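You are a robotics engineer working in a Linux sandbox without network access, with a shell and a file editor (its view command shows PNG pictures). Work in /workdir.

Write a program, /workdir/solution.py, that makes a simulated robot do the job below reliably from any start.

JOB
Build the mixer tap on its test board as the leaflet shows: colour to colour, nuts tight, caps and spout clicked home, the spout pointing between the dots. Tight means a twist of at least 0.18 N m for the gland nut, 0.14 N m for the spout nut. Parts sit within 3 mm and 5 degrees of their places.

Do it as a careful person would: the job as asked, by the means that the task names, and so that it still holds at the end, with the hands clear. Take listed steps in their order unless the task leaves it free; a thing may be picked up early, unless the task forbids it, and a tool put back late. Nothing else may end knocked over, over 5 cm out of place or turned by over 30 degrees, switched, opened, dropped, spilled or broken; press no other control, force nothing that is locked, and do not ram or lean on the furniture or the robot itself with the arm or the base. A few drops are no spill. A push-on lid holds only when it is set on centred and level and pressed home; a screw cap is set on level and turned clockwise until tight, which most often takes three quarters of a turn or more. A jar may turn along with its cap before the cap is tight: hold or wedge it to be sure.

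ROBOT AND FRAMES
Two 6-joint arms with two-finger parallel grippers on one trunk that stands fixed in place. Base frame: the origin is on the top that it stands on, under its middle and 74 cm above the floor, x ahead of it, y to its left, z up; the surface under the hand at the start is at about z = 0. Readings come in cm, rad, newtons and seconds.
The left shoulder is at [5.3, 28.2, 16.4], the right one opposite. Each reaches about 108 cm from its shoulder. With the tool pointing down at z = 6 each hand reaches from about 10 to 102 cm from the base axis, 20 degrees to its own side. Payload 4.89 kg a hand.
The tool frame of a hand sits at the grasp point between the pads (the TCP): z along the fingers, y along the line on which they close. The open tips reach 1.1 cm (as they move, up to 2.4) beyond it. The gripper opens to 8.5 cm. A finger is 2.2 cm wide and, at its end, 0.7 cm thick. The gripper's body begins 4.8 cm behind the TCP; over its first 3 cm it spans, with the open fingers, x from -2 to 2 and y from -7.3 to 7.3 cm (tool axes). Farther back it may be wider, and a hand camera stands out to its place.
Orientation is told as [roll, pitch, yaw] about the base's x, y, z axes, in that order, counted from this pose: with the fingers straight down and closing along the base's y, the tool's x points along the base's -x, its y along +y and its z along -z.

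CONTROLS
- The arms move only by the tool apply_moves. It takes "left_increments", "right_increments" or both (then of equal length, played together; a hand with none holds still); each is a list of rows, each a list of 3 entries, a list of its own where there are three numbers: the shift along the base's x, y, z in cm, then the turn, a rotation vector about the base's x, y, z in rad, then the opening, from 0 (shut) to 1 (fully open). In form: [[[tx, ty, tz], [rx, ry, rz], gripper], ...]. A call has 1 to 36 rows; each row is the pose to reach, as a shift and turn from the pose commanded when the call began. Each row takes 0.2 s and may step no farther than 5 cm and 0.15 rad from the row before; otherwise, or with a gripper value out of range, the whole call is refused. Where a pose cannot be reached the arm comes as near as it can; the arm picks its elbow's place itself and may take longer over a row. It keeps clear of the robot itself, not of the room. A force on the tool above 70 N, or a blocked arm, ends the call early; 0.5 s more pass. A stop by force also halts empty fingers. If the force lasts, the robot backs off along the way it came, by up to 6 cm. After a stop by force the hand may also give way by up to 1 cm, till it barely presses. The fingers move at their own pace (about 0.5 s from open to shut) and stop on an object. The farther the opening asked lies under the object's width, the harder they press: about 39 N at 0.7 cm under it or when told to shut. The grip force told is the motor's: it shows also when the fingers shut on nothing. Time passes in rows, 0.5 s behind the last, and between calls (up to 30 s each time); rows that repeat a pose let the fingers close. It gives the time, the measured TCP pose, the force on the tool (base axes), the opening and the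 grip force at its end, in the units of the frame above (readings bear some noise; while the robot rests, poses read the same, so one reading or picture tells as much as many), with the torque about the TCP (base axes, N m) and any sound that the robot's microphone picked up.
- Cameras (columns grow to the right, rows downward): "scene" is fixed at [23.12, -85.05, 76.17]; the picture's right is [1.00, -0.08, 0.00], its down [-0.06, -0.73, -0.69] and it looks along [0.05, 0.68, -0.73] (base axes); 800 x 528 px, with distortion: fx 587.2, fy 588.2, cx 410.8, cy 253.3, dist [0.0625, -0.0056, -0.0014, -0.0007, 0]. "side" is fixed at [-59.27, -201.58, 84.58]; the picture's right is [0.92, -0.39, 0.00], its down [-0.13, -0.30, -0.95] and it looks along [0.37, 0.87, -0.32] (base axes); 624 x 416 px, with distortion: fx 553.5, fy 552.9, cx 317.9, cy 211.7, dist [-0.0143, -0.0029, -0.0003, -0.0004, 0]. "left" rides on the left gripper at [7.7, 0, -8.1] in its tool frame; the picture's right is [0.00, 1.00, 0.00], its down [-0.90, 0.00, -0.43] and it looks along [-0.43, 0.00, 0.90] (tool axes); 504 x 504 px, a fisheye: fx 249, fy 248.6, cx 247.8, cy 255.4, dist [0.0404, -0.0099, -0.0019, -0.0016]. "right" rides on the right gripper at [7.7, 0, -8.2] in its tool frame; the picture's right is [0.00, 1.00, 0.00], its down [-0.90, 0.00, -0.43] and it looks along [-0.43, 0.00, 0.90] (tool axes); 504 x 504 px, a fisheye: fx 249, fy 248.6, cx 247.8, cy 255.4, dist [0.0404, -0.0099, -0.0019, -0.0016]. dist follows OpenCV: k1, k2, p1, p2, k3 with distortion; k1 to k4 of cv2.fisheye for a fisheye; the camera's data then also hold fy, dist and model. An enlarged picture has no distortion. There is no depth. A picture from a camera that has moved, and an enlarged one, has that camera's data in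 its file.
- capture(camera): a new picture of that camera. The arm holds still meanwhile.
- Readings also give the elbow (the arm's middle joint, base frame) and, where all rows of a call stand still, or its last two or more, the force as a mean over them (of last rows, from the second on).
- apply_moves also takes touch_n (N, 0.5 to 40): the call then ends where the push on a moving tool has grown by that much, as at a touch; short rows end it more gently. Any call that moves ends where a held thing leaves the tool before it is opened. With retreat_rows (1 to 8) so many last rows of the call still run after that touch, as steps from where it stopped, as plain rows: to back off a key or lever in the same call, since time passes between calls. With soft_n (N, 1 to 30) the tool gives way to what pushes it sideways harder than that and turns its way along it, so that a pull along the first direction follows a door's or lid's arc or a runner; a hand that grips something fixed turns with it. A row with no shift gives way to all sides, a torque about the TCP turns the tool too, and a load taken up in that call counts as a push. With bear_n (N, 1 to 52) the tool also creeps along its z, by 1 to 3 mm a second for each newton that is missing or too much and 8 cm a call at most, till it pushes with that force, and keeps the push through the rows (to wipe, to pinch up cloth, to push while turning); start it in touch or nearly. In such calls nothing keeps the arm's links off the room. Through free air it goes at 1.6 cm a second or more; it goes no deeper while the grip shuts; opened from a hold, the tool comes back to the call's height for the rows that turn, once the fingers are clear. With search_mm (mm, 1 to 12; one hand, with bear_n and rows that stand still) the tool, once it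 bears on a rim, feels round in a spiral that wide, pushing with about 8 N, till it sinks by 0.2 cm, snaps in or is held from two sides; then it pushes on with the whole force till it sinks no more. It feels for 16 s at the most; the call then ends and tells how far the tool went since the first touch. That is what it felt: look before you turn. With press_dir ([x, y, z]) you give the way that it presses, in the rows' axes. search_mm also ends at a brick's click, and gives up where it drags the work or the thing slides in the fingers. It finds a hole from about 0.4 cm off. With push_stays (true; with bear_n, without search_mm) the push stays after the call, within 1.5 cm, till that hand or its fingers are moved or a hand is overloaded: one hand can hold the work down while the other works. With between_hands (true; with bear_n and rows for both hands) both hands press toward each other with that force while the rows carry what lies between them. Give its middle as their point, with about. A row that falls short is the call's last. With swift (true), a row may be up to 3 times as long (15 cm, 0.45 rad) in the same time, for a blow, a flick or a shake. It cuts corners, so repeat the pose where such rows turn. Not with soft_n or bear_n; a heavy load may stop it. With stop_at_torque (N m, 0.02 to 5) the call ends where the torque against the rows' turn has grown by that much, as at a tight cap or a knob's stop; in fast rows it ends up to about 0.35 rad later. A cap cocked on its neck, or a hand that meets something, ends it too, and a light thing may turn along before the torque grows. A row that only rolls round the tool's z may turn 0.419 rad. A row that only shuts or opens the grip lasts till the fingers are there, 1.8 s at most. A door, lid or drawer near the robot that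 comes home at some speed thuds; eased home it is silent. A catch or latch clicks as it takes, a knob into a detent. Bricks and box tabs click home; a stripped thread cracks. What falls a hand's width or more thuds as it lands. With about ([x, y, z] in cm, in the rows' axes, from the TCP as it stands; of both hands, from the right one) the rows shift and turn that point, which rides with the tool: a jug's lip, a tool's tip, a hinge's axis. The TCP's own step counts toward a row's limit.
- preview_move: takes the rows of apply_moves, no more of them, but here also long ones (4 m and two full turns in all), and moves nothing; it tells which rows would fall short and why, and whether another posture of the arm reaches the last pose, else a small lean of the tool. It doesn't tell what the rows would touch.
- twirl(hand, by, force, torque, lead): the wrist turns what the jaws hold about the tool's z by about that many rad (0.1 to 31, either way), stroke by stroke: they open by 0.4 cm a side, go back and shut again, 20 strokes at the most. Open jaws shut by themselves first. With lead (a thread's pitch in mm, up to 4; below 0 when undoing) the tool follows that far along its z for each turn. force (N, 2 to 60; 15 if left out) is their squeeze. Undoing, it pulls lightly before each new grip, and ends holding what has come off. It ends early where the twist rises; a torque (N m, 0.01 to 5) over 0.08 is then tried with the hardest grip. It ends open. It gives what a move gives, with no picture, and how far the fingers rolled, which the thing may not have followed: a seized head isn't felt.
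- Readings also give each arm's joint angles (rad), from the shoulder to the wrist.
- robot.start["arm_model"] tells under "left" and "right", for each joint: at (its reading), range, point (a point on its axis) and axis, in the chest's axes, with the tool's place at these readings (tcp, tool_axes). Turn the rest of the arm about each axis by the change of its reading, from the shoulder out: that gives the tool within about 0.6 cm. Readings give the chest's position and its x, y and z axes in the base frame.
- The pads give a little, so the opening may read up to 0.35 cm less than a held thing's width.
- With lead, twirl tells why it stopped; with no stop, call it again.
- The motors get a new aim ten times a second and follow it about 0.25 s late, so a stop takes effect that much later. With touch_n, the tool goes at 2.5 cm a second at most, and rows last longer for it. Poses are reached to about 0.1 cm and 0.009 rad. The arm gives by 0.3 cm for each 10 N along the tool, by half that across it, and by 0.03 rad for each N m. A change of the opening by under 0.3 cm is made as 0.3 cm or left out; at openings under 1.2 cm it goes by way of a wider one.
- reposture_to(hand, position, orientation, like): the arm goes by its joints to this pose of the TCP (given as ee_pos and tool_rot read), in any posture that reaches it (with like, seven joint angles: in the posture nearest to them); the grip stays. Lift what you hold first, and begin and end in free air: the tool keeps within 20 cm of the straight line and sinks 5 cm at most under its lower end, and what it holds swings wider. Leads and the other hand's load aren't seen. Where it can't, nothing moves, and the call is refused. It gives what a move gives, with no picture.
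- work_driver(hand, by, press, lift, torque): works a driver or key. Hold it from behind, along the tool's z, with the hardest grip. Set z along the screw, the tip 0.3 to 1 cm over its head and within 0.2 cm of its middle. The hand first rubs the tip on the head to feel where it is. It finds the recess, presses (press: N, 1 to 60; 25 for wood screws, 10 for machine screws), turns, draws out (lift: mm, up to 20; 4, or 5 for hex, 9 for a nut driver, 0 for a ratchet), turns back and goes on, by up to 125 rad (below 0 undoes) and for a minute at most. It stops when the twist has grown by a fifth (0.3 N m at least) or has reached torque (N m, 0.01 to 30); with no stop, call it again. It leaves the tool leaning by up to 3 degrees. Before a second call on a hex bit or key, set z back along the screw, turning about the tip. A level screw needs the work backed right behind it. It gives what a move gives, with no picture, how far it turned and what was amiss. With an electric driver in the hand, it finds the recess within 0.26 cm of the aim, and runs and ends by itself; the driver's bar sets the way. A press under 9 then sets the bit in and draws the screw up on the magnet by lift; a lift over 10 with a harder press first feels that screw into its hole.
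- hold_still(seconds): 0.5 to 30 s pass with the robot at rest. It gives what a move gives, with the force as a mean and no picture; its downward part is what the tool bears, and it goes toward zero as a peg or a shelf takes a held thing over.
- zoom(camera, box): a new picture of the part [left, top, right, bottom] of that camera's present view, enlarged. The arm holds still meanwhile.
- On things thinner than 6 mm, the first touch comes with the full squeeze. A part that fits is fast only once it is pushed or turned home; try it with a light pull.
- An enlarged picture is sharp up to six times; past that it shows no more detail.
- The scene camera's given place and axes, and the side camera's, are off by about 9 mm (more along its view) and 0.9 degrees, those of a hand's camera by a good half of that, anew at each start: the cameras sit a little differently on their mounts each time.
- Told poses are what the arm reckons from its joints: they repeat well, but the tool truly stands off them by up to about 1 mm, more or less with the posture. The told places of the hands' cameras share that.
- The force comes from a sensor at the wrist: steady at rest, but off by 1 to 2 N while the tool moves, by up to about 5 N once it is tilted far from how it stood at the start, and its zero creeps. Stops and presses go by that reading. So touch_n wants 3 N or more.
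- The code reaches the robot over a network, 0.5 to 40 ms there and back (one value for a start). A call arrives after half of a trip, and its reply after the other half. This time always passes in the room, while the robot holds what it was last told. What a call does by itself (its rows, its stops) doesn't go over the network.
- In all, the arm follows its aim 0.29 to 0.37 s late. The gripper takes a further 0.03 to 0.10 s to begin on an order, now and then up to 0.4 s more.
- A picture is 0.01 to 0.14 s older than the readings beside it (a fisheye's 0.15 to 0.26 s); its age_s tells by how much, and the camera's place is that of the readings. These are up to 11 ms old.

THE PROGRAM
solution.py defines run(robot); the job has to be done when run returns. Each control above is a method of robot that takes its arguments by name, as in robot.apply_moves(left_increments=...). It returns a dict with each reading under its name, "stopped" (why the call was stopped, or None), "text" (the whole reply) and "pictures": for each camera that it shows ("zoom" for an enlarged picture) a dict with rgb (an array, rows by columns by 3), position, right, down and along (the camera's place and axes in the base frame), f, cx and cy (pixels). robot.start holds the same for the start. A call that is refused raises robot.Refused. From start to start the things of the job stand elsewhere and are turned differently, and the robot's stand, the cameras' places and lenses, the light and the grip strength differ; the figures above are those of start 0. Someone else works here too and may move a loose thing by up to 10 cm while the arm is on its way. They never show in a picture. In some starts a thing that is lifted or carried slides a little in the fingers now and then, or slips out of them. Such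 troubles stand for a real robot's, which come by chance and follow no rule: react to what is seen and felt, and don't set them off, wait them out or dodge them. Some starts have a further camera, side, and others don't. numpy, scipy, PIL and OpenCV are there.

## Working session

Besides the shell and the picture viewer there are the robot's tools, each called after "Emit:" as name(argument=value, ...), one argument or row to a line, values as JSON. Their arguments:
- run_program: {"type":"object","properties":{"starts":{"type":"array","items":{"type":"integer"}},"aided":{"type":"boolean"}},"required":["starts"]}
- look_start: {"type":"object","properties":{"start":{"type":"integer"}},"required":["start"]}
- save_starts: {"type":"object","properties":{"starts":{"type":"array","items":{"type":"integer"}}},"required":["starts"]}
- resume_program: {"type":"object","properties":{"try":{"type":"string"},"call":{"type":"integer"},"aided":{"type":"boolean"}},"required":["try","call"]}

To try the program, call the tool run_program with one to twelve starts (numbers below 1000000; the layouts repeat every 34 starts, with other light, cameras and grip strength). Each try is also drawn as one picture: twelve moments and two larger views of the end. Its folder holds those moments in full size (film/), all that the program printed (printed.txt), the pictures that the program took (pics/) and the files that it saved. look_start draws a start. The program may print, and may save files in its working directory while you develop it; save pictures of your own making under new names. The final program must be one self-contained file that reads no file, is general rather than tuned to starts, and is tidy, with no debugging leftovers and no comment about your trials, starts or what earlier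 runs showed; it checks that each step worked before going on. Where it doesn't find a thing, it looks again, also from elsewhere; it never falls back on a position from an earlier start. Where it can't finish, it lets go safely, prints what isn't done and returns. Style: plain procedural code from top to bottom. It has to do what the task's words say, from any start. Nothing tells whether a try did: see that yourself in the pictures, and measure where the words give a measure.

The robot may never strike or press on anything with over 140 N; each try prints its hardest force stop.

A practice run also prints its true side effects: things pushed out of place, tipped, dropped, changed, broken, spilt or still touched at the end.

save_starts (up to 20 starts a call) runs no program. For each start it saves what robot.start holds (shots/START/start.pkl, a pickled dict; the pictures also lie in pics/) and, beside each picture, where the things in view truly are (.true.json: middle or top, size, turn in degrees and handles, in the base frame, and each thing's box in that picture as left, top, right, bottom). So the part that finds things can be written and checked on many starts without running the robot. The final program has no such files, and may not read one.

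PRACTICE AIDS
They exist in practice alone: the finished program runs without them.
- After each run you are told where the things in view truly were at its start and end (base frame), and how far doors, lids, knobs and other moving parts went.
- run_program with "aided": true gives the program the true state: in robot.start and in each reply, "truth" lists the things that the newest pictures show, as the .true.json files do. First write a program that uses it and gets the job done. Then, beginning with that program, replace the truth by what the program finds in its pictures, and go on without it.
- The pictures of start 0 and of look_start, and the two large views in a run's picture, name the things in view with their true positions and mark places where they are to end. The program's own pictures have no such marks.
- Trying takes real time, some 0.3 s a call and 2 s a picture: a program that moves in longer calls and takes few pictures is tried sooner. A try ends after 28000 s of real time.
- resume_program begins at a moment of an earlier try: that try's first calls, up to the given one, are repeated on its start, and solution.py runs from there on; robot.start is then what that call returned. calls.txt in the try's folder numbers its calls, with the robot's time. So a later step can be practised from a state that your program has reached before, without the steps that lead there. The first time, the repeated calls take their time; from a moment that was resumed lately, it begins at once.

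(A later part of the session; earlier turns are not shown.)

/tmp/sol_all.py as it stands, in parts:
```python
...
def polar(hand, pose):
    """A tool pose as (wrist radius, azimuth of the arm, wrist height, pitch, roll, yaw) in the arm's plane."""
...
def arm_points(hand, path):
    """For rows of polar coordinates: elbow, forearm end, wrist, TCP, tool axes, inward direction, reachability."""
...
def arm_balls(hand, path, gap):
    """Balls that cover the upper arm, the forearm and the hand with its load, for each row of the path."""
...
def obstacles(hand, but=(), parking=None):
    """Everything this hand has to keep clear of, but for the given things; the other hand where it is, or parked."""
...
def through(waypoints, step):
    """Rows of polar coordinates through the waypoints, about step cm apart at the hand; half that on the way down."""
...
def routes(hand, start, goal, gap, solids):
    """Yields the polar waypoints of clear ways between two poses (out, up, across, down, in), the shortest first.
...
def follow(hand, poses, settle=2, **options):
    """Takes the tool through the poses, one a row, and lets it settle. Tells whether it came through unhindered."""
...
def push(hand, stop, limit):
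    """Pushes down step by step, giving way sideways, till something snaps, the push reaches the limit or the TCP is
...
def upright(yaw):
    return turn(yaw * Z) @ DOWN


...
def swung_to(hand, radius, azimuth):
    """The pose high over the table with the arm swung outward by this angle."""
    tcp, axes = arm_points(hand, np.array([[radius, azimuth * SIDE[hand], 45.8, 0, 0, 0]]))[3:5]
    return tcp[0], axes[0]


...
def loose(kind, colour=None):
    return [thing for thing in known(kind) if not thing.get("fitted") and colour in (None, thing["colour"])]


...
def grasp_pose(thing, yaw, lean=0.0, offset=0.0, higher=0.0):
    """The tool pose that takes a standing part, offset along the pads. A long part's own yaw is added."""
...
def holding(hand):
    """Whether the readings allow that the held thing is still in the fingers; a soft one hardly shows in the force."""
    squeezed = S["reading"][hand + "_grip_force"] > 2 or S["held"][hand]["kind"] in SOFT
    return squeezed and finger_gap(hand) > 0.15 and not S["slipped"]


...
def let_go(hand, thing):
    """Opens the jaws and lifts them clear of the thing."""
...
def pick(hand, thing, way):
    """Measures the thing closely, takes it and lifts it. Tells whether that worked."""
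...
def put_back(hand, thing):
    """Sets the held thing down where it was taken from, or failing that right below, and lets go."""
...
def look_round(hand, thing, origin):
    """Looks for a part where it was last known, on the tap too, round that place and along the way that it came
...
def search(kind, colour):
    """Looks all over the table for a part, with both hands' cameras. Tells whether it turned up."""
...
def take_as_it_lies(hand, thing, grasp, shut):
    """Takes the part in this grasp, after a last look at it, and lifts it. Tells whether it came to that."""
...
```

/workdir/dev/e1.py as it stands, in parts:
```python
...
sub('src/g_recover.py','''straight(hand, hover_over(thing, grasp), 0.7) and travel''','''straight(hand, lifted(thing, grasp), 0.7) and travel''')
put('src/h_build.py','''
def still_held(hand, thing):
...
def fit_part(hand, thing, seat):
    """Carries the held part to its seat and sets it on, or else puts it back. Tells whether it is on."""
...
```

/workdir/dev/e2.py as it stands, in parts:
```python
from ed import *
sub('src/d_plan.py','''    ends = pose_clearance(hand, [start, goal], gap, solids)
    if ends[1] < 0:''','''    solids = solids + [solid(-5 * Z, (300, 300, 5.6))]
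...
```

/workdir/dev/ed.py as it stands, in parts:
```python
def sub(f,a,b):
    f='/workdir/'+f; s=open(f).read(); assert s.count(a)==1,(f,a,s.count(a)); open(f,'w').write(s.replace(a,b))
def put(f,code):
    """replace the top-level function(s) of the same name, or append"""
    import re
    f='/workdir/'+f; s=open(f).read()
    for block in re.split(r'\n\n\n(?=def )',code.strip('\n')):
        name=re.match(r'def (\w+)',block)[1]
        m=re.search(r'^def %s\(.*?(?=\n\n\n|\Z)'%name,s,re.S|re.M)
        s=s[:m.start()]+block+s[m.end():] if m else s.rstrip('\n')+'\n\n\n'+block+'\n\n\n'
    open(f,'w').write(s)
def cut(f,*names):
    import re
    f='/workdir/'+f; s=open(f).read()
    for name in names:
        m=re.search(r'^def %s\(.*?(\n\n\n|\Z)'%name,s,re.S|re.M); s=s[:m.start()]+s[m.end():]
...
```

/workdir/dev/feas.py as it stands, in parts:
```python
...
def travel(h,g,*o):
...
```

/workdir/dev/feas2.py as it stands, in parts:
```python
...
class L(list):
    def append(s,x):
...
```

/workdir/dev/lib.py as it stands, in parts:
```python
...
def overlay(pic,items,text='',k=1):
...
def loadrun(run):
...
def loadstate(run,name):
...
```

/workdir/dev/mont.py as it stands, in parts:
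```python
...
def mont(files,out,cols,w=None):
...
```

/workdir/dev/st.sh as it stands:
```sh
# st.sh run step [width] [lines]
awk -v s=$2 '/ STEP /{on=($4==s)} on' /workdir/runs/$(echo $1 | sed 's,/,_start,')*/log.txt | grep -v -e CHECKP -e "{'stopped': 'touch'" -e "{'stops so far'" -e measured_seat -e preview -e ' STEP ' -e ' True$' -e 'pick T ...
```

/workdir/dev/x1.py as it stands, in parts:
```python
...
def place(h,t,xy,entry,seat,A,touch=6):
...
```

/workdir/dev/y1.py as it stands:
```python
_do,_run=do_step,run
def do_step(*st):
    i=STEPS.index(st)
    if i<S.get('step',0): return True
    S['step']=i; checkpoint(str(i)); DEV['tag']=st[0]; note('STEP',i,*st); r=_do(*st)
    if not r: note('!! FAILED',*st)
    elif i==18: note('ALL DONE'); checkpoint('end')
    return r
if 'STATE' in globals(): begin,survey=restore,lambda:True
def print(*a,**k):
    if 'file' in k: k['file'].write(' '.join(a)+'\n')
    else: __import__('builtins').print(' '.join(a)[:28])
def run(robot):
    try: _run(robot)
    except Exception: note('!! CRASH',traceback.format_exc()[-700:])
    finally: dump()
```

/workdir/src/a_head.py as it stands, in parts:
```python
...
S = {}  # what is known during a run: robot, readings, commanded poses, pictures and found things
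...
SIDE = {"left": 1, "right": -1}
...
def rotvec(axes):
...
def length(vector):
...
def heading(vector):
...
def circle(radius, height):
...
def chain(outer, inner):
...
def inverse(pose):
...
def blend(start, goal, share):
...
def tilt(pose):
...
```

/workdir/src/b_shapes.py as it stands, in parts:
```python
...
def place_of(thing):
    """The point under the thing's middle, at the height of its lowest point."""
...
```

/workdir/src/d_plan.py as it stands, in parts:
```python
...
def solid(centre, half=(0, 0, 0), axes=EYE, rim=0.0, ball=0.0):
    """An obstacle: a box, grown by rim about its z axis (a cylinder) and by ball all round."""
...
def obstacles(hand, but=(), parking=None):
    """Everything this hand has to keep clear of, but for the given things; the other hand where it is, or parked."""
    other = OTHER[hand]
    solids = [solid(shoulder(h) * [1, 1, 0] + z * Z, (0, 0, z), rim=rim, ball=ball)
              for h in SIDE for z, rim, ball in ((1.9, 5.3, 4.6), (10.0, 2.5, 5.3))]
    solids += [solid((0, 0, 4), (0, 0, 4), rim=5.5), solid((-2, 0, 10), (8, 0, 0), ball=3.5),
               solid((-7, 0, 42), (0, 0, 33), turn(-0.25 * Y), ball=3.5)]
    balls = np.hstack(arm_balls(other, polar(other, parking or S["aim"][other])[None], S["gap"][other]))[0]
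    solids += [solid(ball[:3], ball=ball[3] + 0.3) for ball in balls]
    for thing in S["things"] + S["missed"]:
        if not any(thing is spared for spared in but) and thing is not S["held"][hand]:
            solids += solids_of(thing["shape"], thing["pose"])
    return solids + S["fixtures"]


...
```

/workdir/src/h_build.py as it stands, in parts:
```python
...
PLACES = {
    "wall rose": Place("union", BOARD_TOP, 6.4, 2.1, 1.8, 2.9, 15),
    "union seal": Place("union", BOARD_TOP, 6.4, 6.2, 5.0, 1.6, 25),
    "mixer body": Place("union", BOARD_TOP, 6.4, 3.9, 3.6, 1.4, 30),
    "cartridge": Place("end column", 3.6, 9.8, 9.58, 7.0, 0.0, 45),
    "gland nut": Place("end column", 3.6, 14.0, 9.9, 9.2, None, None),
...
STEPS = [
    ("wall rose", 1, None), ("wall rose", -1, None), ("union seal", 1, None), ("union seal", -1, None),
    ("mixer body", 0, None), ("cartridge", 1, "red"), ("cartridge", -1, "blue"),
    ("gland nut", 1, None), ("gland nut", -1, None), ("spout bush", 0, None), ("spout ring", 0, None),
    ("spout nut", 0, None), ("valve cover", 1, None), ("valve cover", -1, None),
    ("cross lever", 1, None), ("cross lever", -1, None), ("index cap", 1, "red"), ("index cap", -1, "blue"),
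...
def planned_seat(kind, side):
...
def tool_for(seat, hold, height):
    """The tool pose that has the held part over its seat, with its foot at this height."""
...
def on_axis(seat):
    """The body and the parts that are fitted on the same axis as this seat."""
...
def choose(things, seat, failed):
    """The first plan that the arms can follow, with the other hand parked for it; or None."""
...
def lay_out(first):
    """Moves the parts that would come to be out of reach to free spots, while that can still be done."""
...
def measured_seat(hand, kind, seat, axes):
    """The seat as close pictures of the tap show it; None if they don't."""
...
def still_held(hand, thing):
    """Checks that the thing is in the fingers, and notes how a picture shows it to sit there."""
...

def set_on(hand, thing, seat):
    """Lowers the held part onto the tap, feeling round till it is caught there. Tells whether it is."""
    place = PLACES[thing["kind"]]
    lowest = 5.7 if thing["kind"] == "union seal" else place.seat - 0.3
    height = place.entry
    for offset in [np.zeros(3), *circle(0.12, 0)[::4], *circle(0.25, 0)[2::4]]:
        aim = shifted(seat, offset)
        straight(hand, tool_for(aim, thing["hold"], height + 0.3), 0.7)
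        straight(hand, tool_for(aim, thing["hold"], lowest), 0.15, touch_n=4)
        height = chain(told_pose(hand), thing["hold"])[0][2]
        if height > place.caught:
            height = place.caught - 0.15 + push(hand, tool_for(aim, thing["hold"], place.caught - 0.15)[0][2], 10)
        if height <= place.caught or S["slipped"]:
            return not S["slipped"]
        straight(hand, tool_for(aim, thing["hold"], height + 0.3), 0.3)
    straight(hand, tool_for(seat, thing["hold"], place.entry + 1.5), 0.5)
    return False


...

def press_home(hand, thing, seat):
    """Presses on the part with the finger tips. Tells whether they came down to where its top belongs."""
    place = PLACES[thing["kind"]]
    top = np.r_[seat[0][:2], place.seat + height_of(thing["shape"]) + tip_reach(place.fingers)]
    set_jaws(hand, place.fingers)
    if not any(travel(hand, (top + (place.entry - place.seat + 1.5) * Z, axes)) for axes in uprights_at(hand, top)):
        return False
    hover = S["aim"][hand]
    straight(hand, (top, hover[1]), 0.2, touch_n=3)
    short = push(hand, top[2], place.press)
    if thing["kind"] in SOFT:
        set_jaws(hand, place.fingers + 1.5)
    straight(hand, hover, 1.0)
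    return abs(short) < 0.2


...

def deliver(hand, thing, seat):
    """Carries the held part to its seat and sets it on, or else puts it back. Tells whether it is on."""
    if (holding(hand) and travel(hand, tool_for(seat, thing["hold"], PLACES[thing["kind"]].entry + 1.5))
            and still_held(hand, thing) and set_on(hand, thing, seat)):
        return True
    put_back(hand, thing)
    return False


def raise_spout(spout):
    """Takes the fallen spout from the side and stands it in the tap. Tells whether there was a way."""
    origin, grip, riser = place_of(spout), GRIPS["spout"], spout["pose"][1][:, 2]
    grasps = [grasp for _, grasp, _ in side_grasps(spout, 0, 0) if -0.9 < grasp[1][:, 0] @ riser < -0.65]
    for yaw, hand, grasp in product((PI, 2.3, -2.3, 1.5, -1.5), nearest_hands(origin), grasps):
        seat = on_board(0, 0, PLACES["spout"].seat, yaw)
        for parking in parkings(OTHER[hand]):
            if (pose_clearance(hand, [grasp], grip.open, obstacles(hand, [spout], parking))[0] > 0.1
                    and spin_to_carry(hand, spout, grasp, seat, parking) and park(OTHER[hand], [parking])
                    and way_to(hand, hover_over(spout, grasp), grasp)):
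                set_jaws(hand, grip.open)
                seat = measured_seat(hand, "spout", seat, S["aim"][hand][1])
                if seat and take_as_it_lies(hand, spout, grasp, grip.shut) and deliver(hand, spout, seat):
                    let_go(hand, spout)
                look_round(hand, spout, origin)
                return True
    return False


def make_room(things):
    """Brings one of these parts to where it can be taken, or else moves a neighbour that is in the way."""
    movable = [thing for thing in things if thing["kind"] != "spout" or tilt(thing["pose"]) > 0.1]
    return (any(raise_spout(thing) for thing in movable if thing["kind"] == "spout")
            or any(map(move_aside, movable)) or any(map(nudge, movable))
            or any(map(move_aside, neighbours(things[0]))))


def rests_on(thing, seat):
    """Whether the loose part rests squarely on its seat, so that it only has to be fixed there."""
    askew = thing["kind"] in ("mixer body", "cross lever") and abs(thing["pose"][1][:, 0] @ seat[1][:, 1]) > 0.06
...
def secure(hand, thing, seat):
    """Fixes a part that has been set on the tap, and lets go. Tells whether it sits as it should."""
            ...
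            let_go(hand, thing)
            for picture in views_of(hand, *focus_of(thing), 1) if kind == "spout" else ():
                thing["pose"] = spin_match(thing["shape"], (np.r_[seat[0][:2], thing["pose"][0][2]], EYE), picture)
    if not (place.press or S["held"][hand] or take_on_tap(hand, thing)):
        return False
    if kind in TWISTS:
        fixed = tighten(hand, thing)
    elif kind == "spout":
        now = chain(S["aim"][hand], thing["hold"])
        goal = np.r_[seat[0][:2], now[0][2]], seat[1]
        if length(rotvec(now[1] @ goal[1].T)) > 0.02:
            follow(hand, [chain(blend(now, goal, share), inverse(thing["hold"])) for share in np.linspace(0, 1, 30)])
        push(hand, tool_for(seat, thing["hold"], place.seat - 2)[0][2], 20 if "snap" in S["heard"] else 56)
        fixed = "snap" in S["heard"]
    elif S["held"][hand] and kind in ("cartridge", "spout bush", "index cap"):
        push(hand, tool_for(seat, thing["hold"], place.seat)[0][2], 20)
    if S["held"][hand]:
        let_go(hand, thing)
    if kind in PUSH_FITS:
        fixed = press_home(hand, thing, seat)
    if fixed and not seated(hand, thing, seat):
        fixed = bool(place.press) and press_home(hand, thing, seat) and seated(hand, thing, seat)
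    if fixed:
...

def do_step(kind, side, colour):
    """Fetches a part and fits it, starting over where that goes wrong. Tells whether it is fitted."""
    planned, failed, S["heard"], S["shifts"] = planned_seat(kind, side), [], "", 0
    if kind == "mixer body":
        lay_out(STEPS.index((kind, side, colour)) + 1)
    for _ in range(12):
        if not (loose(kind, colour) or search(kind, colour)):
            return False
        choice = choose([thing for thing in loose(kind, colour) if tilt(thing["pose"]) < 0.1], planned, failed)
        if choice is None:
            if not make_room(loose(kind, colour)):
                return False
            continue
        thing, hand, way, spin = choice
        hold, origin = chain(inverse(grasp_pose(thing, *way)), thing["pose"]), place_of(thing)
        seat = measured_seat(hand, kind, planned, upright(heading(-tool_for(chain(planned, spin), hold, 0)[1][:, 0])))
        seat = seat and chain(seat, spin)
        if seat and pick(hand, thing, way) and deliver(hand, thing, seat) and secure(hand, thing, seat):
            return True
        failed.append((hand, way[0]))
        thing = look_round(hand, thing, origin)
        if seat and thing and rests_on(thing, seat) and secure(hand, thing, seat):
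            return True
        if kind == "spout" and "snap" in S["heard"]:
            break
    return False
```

```bash
cd /workdir/dev; awk '/ STEP /{on=($4==2)} on' ../runs/060_start98/log.txt | cut -c1-130 | head -8;  awk '/ STEP /{on=($4==2)} on' ../runs/060_start98/log.txt | grep -v preview | cut -d' ' -f3- | cut -c1-70 | sort | uniq -c | sort -rn | head -5; grep -e choose -e STEP -e calib ../runs/060_start98/log.txt | cut -c1-130; for r in 52 57 78; do sh st.sh 060/$r 18 150 40 | tail -n +4; done
```

```text
[417 p137] STEP 2 union seal 1 None
[418 p137]   preview 26 row 3: the arm would meet the other arm; short by 0.6 cm and 0.0 rad; 
[419 p137]   preview 27 row 4: the arm would meet the other arm; short by 7.0 cm and 0.0 rad; 
[420 p137]   preview 27 row 3: the arm would meet the other arm; short by 0.4 cm and 0.0 rad; 
[421 p137]   preview 28 row 4: the arm would meet the other arm; short by 2.3 cm and 0.0 rad; 
[422 p137]   preview 22 row 4: the arm would meet the other arm; short by 11.8 cm and 0.0 rad;
[423 p137]   preview 22 row 4: the arm would meet the other arm; short by 11.8 cm and 0.0 rad;
[424 p137]   preview 22 row 4: the arm would meet the other arm; short by 11.8 cm and 0.0 rad;
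     27   no travel left ([-12.74 77.34 38.00] d<137.5 0.0 0.0>)
     21   no travel left ([-26.94 64.69 38.00] d<165.0 0.0 0.0>)
      4   no travel left ([2.50 81.85 38.00] d<114.6 0.0 0.0>)
      4   no travel left ([18.29 80.06 38.00] d<91.7 0.0 0.0>)
      1 many calls
[79 p39] !! calibrate False right ([0.00 0.00 0.00] <0.0 0.0 0.0>)
[103 p47] calibrate True right ([0.03 -0.25 -0.25] <0.3 0.1 0.3>)
[138 p56] calibrate True left ([0.06 -0.05 -1.01] <0.1 0.2 -0.4>)
[146 p58] STEP 0 wall rose 1 None
[148 p58] choose (wrose(34.0,-23.2 0.82) left (5.30 0 0 0) ([0.00 0.00 0.00] <75.0 0.0 0.0>))
[176 p64] STEP 1 wall rose -1 None
[348 p126] choose None
[385 p131] choose (wrose(42.0,28.0 0.85) left (6.09 0 0 0) ([0.00 0.00 0.00] <30.0 0.0 0.0>))
[417 p137] STEP 2 union seal 1 None
[897 p137] choose None
[890 p173] !! INJECTED spout [40.94 22.94 9.83]
[892 p173] put_back None
[892 p173] !! deliver False
[896 p174] find_spout None
[902 p176]   no travel left ([22.04 28.65 36.31] d<-112.2 -0.0 -0.1>)
[905 p177] examine sspou(41.8,30.2 y-140 tilt92 0.68) [43.83 27.52 1.00] 0.00 (27.26 0.68)
[905 p177] look_round sspou(41.8,30.2 y-140 tilt92 0.68)
[905 p177] choose None
[922 p180] swing_seen (([7.66 -0.05 6.52] d<89.7 -0.2 59.2>) 0.55) nominal ([7.74 0.00 6.41] d<90.0 0.0 60.0>) g 1.85 42.10
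[922 p180] still_held True ([7.66 -0.05 6.52] d<89.7 -0.2 59.2>)
[931 p181] look_round sspou(31.6,4.9 y-179 0.64)
[931 p181] choose None
[931 p181] !! make_room False
[931 p181] !! FAILED spout 0 None
[899 p168] put_back None
[899 p168] !! deliver False
[903 p169] find_spout None
[908 p171] find_spout None
[911 p172]   no travel left ([22.52 55.42 36.45] d<19.7 0.0 0.0>)
[917 p174] examine sspou(33.5,50.0 y-110 tilt91 0.63) [36.47 48.70 1.00] 0.00 (23.55 0.63)
[917 p174] look_round sspou(33.5,50.0 y-110 tilt91 0.63)
[917 p174] choose None
[935 p177] swing_seen (([7.61 -0.01 6.55] d<90.0 -0.0 58.6>) 0.56) nominal ([7.74 0.00 6.36] d<90.0 0.0 60.0>) g 1.84 50.80
[935 p177] still_held True ([7.61 -0.01 6.55] d<90.0 -0.0 58.6>)
[950 p177]  push 18.36 10 -> -0.15 20.66:-2 20.40:-1 20.12:-2 19.88:-2 19.62:-2 19.38:-2 19.15:-2 18.86:-2 18.68:-2 18.45:-1 18.21:-1 18.19:10 18.21:0
[957 p178] look_round sspou(31.5,-4.9 y179 0.53)
[957 p178] choose None
[957 p178] !! make_room False
[957 p178] !! FAILED spout 0 None
[1034 p184] put_back None
[1034 p184] !! deliver False
[1038 p185] find_spout None
[1047 p188] examine sspou(38.8,6.9 y-29 tilt91 0.68) [53.08 24.28 1.00] 0.00 (27.45 0.68)
[1047 p188] look_round sspou(38.8,6.9 y-29 tilt91 0.68)
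[1047 p188] choose None
[1064 p191] swing_seen (([7.65 -0.05 6.53] d<89.8 -0.2 59.1>) 0.59) nominal ([7.74 -0.00 6.41] d<90.0 0.0 60.0>) g 1.84 45.60
[1064 p191] still_held True ([7.65 -0.05 6.53] d<89.8 -0.2 59.1>)
[1073 p192] look_round sspou(31.6,5.0 y-180 0.60)
[1073 p192] choose None
[1073 p192] !! make_room False
[1073 p192] !! FAILED spout 0 None
```

```bash
cd /workdir/dev; sh st.sh 060/98 1 130 60 | awk '{k=$3$4} k!=p{print} {p=k}' | head -24; cat > t36.py <<'EOF'
from t24 import *
loadstate('060_start98','2')
for h in SIDE: print(h,S['aim'][h][0],polar(h,S['aim'][h]),[x[0] for x in arm_points(h,polar(h,S['aim'][h])[None])[:3]])
h='left'; sol=obstacles(h); O=np.hstack(arm_balls('right',polar('right',S['aim']['right'])[None],4))[0]
for w in islice(routes(h,S['aim'][h],swung_to(h,40,2.4),S['gap'][h],sol),3):
    P=through(w,3.6); some=P[::-(len(P)//28+1)][::-1]; print(np.array(w)[:,:3].round(1).tolist())
    for p in some[:5]:
        B=np.hstack(arm_balls(h,p[None],4))[0]; G=cdist(B[:,:3],O[:,:3])-B[:,3:]-O[:,3]; i,j=np.unravel_index(G.argmin(),G.shape)
        print('  ',p[:3].round(2),round(G.min(),1),i,j,B[i].round(),O[j].round())
EOF
python t36.py; grep -h "other arm" ../runs/05[2-6]*/log.txt | wc -l;  grep -c "other arm" ../runs/0[56]*/log.txt | grep -v ':0' | sed 's,../runs/,,;s,/log.txt,,' | tr '\n' ' '
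```

```text
[194 p71] examine None [40.50 51.15 1.00] 0.05 (-4.08 0.27)
[198 p72]   no travel left ([24.70 35.97 18.93] d<-50.1 0.0 0.0>)
[204 p74] examine None [20.53 35.95 1.00] 0.05 (-16.86 0.03)
[210 p76]   no travel left ([26.45 42.09 6.14] d<-50.1 0.0 0.0>)
[213 p77] examine None [26.16 52.62 1.00] 0.05 (-4.87 0.24)
[261 p94]   no travel left ([15.32 54.55 18.94] d<113.4 0.0 0.0>)
[267 p96] examine None [19.29 53.40 1.00] 0.05 (-4.31 0.26)
[296 p107]   no travel left ([26.04 17.14 6.15] d<-29.2 0.0 -0.0>)
[302 p109] examine None [22.16 15.63 1.00] 0.05 (-12.66 0.11)
[322 p117]   no travel left ([37.65 25.15 8.95] d<-62.6 0.0 0.0>)
[328 p119] examine None [33.57 26.02 1.00] 0.05 (-13.62 0.10)
[342 p124]   no travel right ([-5.03 -57.29 6.97] d<-72.7 0.0 0.0>)
[348 p126] examine wrose(-9.3,-54.9 0.82) [-8.83 -55.89 1.00] 0.00 (28.84 0.82)
[348 p126] choose None
[365 p127] carry_over None right wall rose ([-9.72 -55.27 2.38] d<-135.0 17.2 0.0>) ([42.39 27.56 2.38] d<-48.9 17.2 0.0>)
[378 p131] examine wrose(42.0,28.0 0.85) [40.76 29.17 1.00] 0.00 (30.21 0.85)
[378 p131] look_round wrose(42.0,28.0 0.85)
[385 p131] choose (wrose(42.0,28.0 0.85) left (6.09 0 0 0) ([0.00 0.00 0.00] <30.0 0.0 0.0>))
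[398 p134] measure (([42.05 27.98 0.01] <1.8 0.0 0.0>) 0.88)
[406 p135] hold_seen (([0.00 0.00 2.15] d<-13.1 0.0 0.0>) 0.73) nominal ([0.00 0.00 2.15] d<-13.1 0.0 0.0>) g 5.60 34.70
[406 p135] still_held True ([0.00 0.00 2.15] d<-13.1 0.0 0.0>)
[414 p136]   no travel left ([19.53 -26.27 7.92] d<-73.0 0.0 0.0>)
[417 p137] measure (([16.52 -27.56 1.81] <-60.0 0.0 0.0>) 0.61)
left [ 22.804 -37.047   7.925] [80.815 -1.195 15.725 -0.     0.    -0.078] [array([17.87 , 11.925, 43.983]), array([ 31.587, -22.829,  32.125]), array([ 22.794, -37.05 ,  32.125])]
right [-12.743 -77.329  37.995] [40.012 -2.4   45.795  0.    -0.001  0.001] [array([ 14.258, -34.429,  57.397]), array([-14.419, -60.72 ,  62.2  ]), array([-12.735, -77.355,  62.195])]
[[80.8, -1.2, 15.7], [83.2, -1.1, 17.7], [83.2, -1.1, 29.7], [73.2, -1.1, 45.8], [38.0, -1.1, 45.8], [38.0, 2.4, 45.8], [40.0, 2.4, 45.8], [40.0, 2.4, 45.8], [40.0, 2.4, 45.8]]
   [82.57 -1.12 17.22] 4.8 75 18 [ 30. -37.  36.   4.] [ 20. -48.  39.   6.]
   [83.15 -1.09 23.72] 4.8 75 20 [ 32. -37.  42.   4.] [ 22. -46.  48.   6.]
   [81.5  -1.09 32.4 ] 2.1 75 25 [ 31. -36.  51.   4.] [ 24. -45.  57.   7.]
   [76.54 -1.09 40.44] 1.2 42 24 [ 29. -31.  57.   5.] [ 20. -40.  57.   7.]
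   [70.88 -1.09 45.8 ] 3.0 73 23 [ 26. -26.  57.   4.] [ 15. -35.  57.   7.]
[[80.8, -1.2, 15.7], [83.2, -1.1, 17.7], [83.2, -1.1, 29.7], [71.8, -1.1, 47.8], [38.0, -1.1, 47.8], [38.0, 2.4, 47.8], [40.0, 2.4, 47.8], [40.0, 2.4, 45.8], [40.0, 2.4, 45.8]]
   [81.98 -1.14 16.72] 3.6 75 18 [ 27. -37.  35.   4.] [ 20. -48.  39.   6.]
   [83.15 -1.09 20.72] 5.5 75 19 [ 32. -37.  39.   4.] [ 21. -47.  44.   6.]
   [83.15 -1.09 29.72] 3.0 75 25 [ 32. -37.  48.   4.] [ 24. -45.  57.   7.]
   [78.28 -1.09 37.47] 1.1 75 24 [ 30. -33.  56.   4.] [ 20. -40.  57.   7.]
   [73.4  -1.09 45.22] 2.8 73 23 [ 27. -28.  56.   4.] [ 15. -35.  57.   7.]
[[80.8, -1.2, 15.7], [83.2, -1.1, 17.7], [83.2, -1.1, 29.7], [70.2, -1.1, 49.8], [38.0, -1.1, 49.8], [38.0, 2.4, 49.8], [40.0, 2.4, 49.8], [40.0, 2.4, 45.8], [40.0, 2.4, 45.8]]
   [82.57 -1.12 17.22] 4.8 75 18 [ 30. -37.  36.   4.] [ 20. -48.  39.   6.]
   [83.15 -1.09 23.72] 4.8 75 20 [ 32. -37.  42.   4.] [ 22. -46.  48.   6.]
   [81.54 -1.09 32.23] 2.2 75 25 [ 31. -36.  51.   4.] [ 24. -45.  57.   7.]
   [76.69 -1.09 39.76] 1.2 42 24 [ 29. -31.  56.   5.] [ 20. -40.  57.   7.]
   [71.84 -1.09 47.29] 2.9 73 23 [ 27. -27.  58.   4.] [ 15. -35.  57.   7.]
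428
052_start26:2 054_start58:1 055_start40:402 055_start43:7 056_start46:10 056_start64:6 060_start54:4 060_start98:682 
```

```bash
cd /workdir/dev; ls ../runs/060_start54/film | tail -4; for r in 54 55; do sh st.sh 060/$r 18 110 60 | grep -v -e 'no travel' -e find_spout | tail -n +7 | head -7; done; python - <<'EOF'
from lib import *
ims=[]
for r,i in ((54,165),(55,180)):
    ims.append(cv2.imread(sorted(glob.glob(f'../runs/060_start{r}/film/*'))[-1]))
    D=loadrun(f'060_start{r}'); ims.append(overlay(D['pics'][i],[],str(i)))
mont([cv2.resize(i,(600,500)) for i in ims],'../pics/m.jpg',4,420)
EOF
```

```text
08_2079s.png
09_2950s.png
10_3500s.png
11_3989s.png
[909 p171] examine None [6.22 9.87 1.00] 11.55 (1.81 0.37)
[929 p178] examine None [24.69 1.87 2.80] 11.55 (-1.81 0.32)
[938 p181] examine None [25.07 4.46 1.00] 11.55 (-2.92 0.32)
[947 p184] look_round None
[968 p193] examine None [20.45 35.12 1.00] 11.55 (-10.49 0.21)
[977 p196] examine None [28.21 59.99 1.00] 11.55 (4.51 0.45)
[986 p199] examine None [19.09 60.87 1.00] 11.55 (0.35 0.38)
[981 p190] examine None [42.34 -12.64 1.00] 11.55 (-0.59 0.34)
[1002 p197] examine None [38.21 -14.32 1.00] 11.55 (2.17 0.38)
[1014 p201] examine None [30.79 4.38 2.80] 11.55 (-2.00 0.34)
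[1023 p204] examine None [34.81 -14.95 1.00] 11.55 (1.61 0.37)
[1032 p207] examine None [30.88 -2.57 2.80] 11.55 (-1.73 0.33)
[1032 p207] look_round None
[1050 p216] examine None [20.05 65.78 1.00] 11.55 (-3.67 0.30)
```

View /workdir/pics/m.jpg

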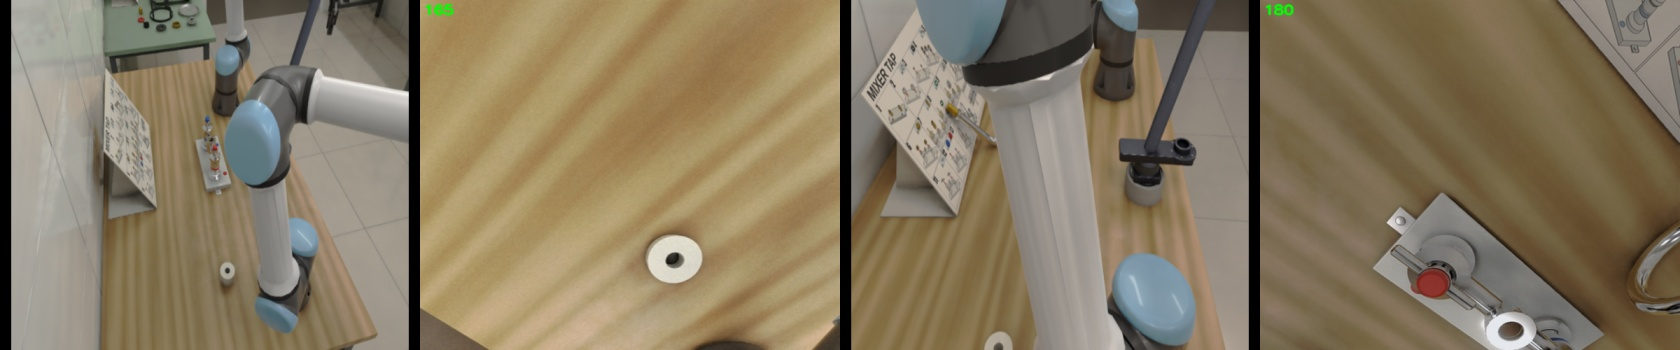

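```bash
cd /workdir/dev; sh st.sh 060/78 10 150 12;  sh st.sh 060/78 11 130 40 | awk 'NR<8||NR>16'; sh st.sh 060/78 12 140 20
```

```text
[567 p117] choose (sring(19.6,-9.6 0.94) right (0.00 0.50 -1.00 0) ([0.00 0.00 0.00] <135.0 0.0 0.0>))
[576 p120] measure (([19.55 -9.50 -0.01] <0.0 0.0 0.0>) 0.84)
[583 p121] hold_seen (([-1.24 1.41 2.72] d<-0.0 -28.6 0.0>) 0.90) nominal ([-1.19 1.41 2.75] d<0.0 -28.6 0.0>) g 0.29 40.20
[583 p121] still_held True ([-1.24 1.41 2.72] d<-0.0 -28.6 0.0>)
[593 p123] measure (([31.52 4.98 9.80] <45.1 0.0 0.0>) 0.84)
[595 p123] choose (snut(41.7,-3.6 0.87) right (0.79 0 0 0) ([0.00 0.00 0.00] <90.0 0.0 0.0>))
[604 p126] measure (([41.58 -3.59 -0.00] <0.0 0.0 0.0>) 0.76)
[611 p127] hold_seen (([0.00 0.00 2.76] d<45.0 0.0 0.0>) 0.73) nominal ([0.00 0.00 2.76] d<45.0 0.0 0.0>) g 3.89 42.30
[611 p127] still_held True ([0.00 0.00 2.76] d<45.0 0.0 0.0>)
[616 p127]  push 12.51 10 -> 0.44 12.95:4 12.95:9 12.95:-0
[623 p127]  push 12.51 10 -> 0.55 13.10:4 13.09:9 13.05:14 13.06:0
[629 p127]  push 12.51 10 -> 0.54 13.05:4 13.05:12 13.05:0
[697 p127]  push 12.51 10 -> 0.40 13.20:4 13.06:8 12.95:11 12.91:-0
[699 p127] !! set_on False
[706 p127]  push 3.06 10 -> 0.18 3.25:4 3.24:9 3.23:18 3.24:0
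[708 p127] put_back None
[708 p127] !! deliver False
[721 p131] examine snut(41.6,-3.6 0.86) [41.44 -3.69 0.00] 0.00 (27.20 0.86)
[721 p131] look_round snut(41.6,-3.6 0.86)
[723 p131] choose (snut(41.6,-3.6 0.86) right (1.37 0 0 0) ([0.00 0.00 0.00] <60.0 0.0 0.0>))
[732 p134] measure (([41.55 -3.62 -0.01] <8.4 0.0 0.0>) 0.70)
[739 p135] hold_seen (([0.00 0.00 2.76] d<70.4 0.0 0.0>) 0.68) nominal ([0.00 0.00 2.76] d<70.4 0.0 0.0>) g 3.92 42.50
[739 p135] still_held True ([0.00 0.00 2.76] d<70.4 0.0 0.0>)
[743 p135]   r twirl [31.46 4.92 12.01] F [0.00 0.10 -0.40] g 5.80 {'fingers rolled': 18.151, 'strokes': 7}
[744 p135]   r twirl [31.48 4.95 11.94] F [0.90 -0.30 0.10] g 5.80 {'stopped': 'tight', 'fingers rolled': 0.506, 'strokes': 2}
[752 p137] measure (([31.50 4.95 9.19] <-29.9 0.0 0.0>) 0.61)
[754 p137] choose (vcove(48.2,31.0 0.82) right (0.98 0 0 0) ([0.00 0.00 0.00] <90.0 0.0 0.0>))
[763 p140] measure (([48.17 31.13 0.00] <0.0 0.0 0.0>) 0.78)
[770 p141] hold_seen (([0.00 0.00 2.38] d<56.2 0.0 0.0>) 0.72) nominal ([0.00 0.00 2.38] d<56.2 0.0 0.0>) g 4.51 40.60
[770 p141] still_held True ([0.00 0.00 2.38] d<56.2 0.0 0.0>)
[781 p143] measure (([31.72 12.35 10.04] <0.1 0.0 0.0>) 0.18)
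[781 p143] !! seated False
[790 p143]  push 13.92 15 -> 0.04 13.96:4 13.95:11 13.95:16 13.96:2
[797 p145] measure (([31.46 12.49 9.57] <0.1 0.0 0.0>) 0.56)
```

```bash
cd /workdir/dev; cat > e_tmp.py <<'EOF'
from ed import *
f='src/h_build.py'
sub(f,'''def set_on(hand, thing, seat):
    """Lowers the held part onto the tap, feeling round till it is caught there. Tells whether it is."""''','''def set_on(hand, thing, seat, offsets):
    """Lowers the held part onto the tap, at one offset after the other, till it is caught. Tells whether it is."""''')
sub(f,'''    for offset in [np.zeros(3), *circle(0.12, 0)[::4], *circle(0.25, 0)[2::4]]:
''','''    for offset in offsets:
''')
put(f,'''
def deliver(hand, thing, seat):
    """Carries the held part to its seat and sets it on, or else puts it back. Tells whether it is on."""
    for offsets in ([0], [0, *circle(0.12, 0)[::4]], circle(0.25, 0)[2::4]):
        if not (holding(hand) and travel(hand, tool_for(seat, thing["hold"], PLACES[thing["kind"]].entry + 1.5))
                and still_held(hand, thing)):
            break
        if set_on(hand, thing, seat, offsets):
            return True
    put_back(hand, thing)
    return False


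def do_step(kind, side, colour):
    """Fetches a part and fits it, starting over where that goes wrong. Tells whether it is fitted."""
    planned, tries, S["heard"], S["shifts"] = planned_seat(kind, side), [], "", 0
    if kind == "mixer body":
        lay_out(STEPS.index((kind, side, colour)) + 1)
    for _ in range(14):
        if not (loose(kind, colour) or search(kind, colour)):
            return False
        choice = choose([thing for thing in loose(kind, colour) if tilt(thing["pose"]) < 0.1], planned, tries)
        if choice:
            thing, hand, way, spin = choice
            tries.append((hand, way[0]))
            hold, origin = chain(inverse(grasp_pose(thing, *way)), thing["pose"]), place_of(thing)
            yaw = heading(-tool_for(chain(planned, spin), hold, 0)[1][:, 0])
            seat = measured_seat(hand, kind, planned, upright(yaw))
            if seat:
                fit_part(hand, thing, chain(seat, spin), origin, pick(hand, thing, way))
        elif not make_room(loose(kind, colour)):
            return False
        if any(thing["kind"] == kind for thing in on_axis(planned)):
            return True
        if kind == "spout" and "snap" in S["heard"]:
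            break
    return False
''')
s=open('/workdir/'+f).read()
import re
blocks=[re.search(r'^def %s\(.*?\n\n\n'%n,s,re.S|re.M)[0] for n in ('raise_spout','make_room')]
cut(f,'raise_spout','make_room')
sub(f,'def do_step(','''def fit_part(hand, thing, seat, origin, taken):
    """Sets a part that has been taken on its seat and fixes it. Where it wasn't taken, or that goes wrong, finds
    the part again, and fixes it if it has come to rest on its seat."""
    if not (taken and deliver(hand, thing, seat) and secure(hand, thing, seat)):
        thing = look_round(hand, thing, origin)
        if thing and rests_on(thing, seat):
            secure(hand, thing, seat)


'''+''.join(blocks)+'def do_step(')
sub(f,'''                if seat and take_as_it_lies(hand, spout, grasp, grip.shut) and deliver(hand, spout, seat):
                    let_go(hand, spout)
                look_round(hand, spout, origin)
''','''                if seat:
                    fit_part(hand, spout, seat, origin, take_as_it_lies(hand, spout, grasp, grip.shut))
''')
sub(f,'''        now = chain(S["aim"][hand], thing["hold"])
        goal = np.r_[seat[0][:2], now[0][2]], seat[1]
        if length(rotvec(now[1] @ goal[1].T)) > 0.02:
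            follow(hand, [chain(blend(now, goal, share), inverse(thing["hold"])) for share in np.linspace(0, 1, 30)])
        push(hand, tool_for(seat, thing["hold"], place.seat - 2)[0][2], 20 if "snap" in S["heard"] else 56)
        fixed = "snap" in S["heard"]
''','''        seat = seat[0], planned_seat(kind, 0)[1]
        fixed = click_home(hand, thing, seat)
''')
sub(f,'def press_home(','''def click_home(hand, spout, seat):
    """Swings the held spout round as its seat asks and pushes it down. Tells whether it has clicked."""
    now = chain(S["aim"][hand], spout["hold"])
    goal = np.r_[seat[0][:2], now[0][2]], seat[1]
    if length(rotvec(now[1] @ goal[1].T)) > 0.02:
        follow(hand, [chain(blend(now, goal, share), inverse(spout["hold"])) for share in np.linspace(0, 1, 30)])
    push(hand, tool_for(seat, spout["hold"], seat[0][2] - 2)[0][2], 20 if "snap" in S["heard"] else 56)
    return "snap" in S["heard"]


def press_home(''')
sub('src/d_plan.py','''    solids += [solid(ball[:3], ball=ball[3] + 0.3) for ball in balls]
''','''    solids += [solid(ball[:3], ball=ball[3] + (2.3 if ball[2] > 28 else 0.3)) for ball in balls]
''')
EOF
python e_tmp.py; awk 'length>120{print FILENAME": "FNR}' ../src/*.py; cat feas.py | head -40; (OMP_NUM_THREADS=1 timeout 570 python feas.py "30,19,20,7,21,26" 2>&1 | tail -8 | cut -c1-200) & (OMP_NUM_THREADS=1 timeout 570 python feas.py "24,29,6,9,12,22,33" 2>&1 | tail -8 | cut -c1-200); wait
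```

```text
# offline planning feasibility: feas.py first last [random]
from lib import *
import lib
runs=[d.split('/')[-1] for d in sorted(glob.glob('/workdir/runs/04[17]_*'))]
KINDS=[(k,c) for k,s,c in STEPS[:-1]]
class L(list):
    def append(s,x):
        list.append(s,x)
        if len(sys.argv)>2: print('%.0f'%(time.time()-t0),x,flush=True)
def way_to(h,g,*o):
    return [g] if next(routes(h,S['aim'][h],g,S['gap'][h],obstacles(h)),None) else None
def travel(h,g,*o):
    if way_to(h,g): S['aim'][h]=g; return True
    return False
def set_jaws(h,g): S['jaws'][h]=S['gap'][h]=g
def carry_over(h,t,g,e,*a):
    if not travel(h,hover_over(t,g)): log.append('carry:nohover'); return
    t['pose']=chain(e,chain(inverse(g),t['pose'])); S['aim'][h]=hover_over(t,e); log.append('moved %s %s %s>%s'%(h[0],t['kind'],g[0][:2].round(),e[0][:2].round()))
lib.way_to,lib.travel,lib.set_jaws,lib.carry_over,lib.look_round=way_to,travel,set_jaws,carry_over,lambda *a:None
lib.look=lambda h,p,half:{'tool':S['aim'][h]}
lib.in_sight=lambda p,x:np.ones(3)
runs={int(d.split('start')[1]):d.split('/')[-1] for d in sorted(glob.glob('/workdir/runs/04[17]_*')+glob.glob('/workdir/runs/052_*'))}
for n in eval(sys.argv[1]):
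    try: loadstate(runs[n%34],'0')
    except Exception: continue
    t0=time.time(); rng=np.random.default_rng(n); log=L()
    if n>=100:
        S['things']=[t for t in S['things'] if t['kind'] in('stand','spout')]
        for k,c in sorted(KINDS,key=lambda k:-radius_of(k[0])):
            while 1:
                pose=(S['board'][0]+np.r_[rng.uniform(-26,26),rng.uniform(-50,50),0],turn(rng.uniform(0,7)*Z))
                B=balls_of(solids_of(SHAPES[k],pose)); B[:,2]=1
                leaf=solid(chain(S['leaflet'],(np.r_[8,0,0],EYE))[0],(9,21,9),S['leaflet'][1])
                if gaps(B,[o for o in obstacles('left') if o[2]<15]+[leaf]).min()>2: break
            S['things'].append(dict(kind=k,shape=SHAPES[k],pose=pose,colour=c,fit=.8))
    for i,(k,side,c) in enumerate(STEPS):
        planned=planned_seat(k,side)
        if i==4: t1=time.time(); lay_out(5); log.append('laid %.0fs'%(time.time()-t1))
        for _ in range(4):
            if not loose(k,c): log.append('s%d none'%i); break
24; 43s; laid 17s
29; 55s; laid 19s
6; 55s; laid 21s
9; 62s; laid 17s
12; 62s; laid 22s
22; 51s; laid 20s
33; 31s; laid 11s
30; 95s; s1 none; moved r cartridge [ 18. -61.]>[42. 24.]; moved r spout bush [ 10. -60.]>[12. 17.]; moved r cross lever [ 36. -63.]>[ 34. -36.]; laid 52s
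19; 40s; laid 12s; s4 [36.1 38.4]; moved l mixer body [37. 39.]>[37. 25.]; s8 none; s13 none
20; 64s; laid 25s
7; 57s; moved l cross lever [38.  7.]>[14. 10.]; laid 29s
21; 64s; laid 25s
26; 62s; laid 21s; s15 [ 10.6 -30.9]; moved r cross lever [ 12. -30.]>[ 31. -39.]
```

```bash
cd /workdir/dev; python mk.py y1.py
```

```text
(no output)
```

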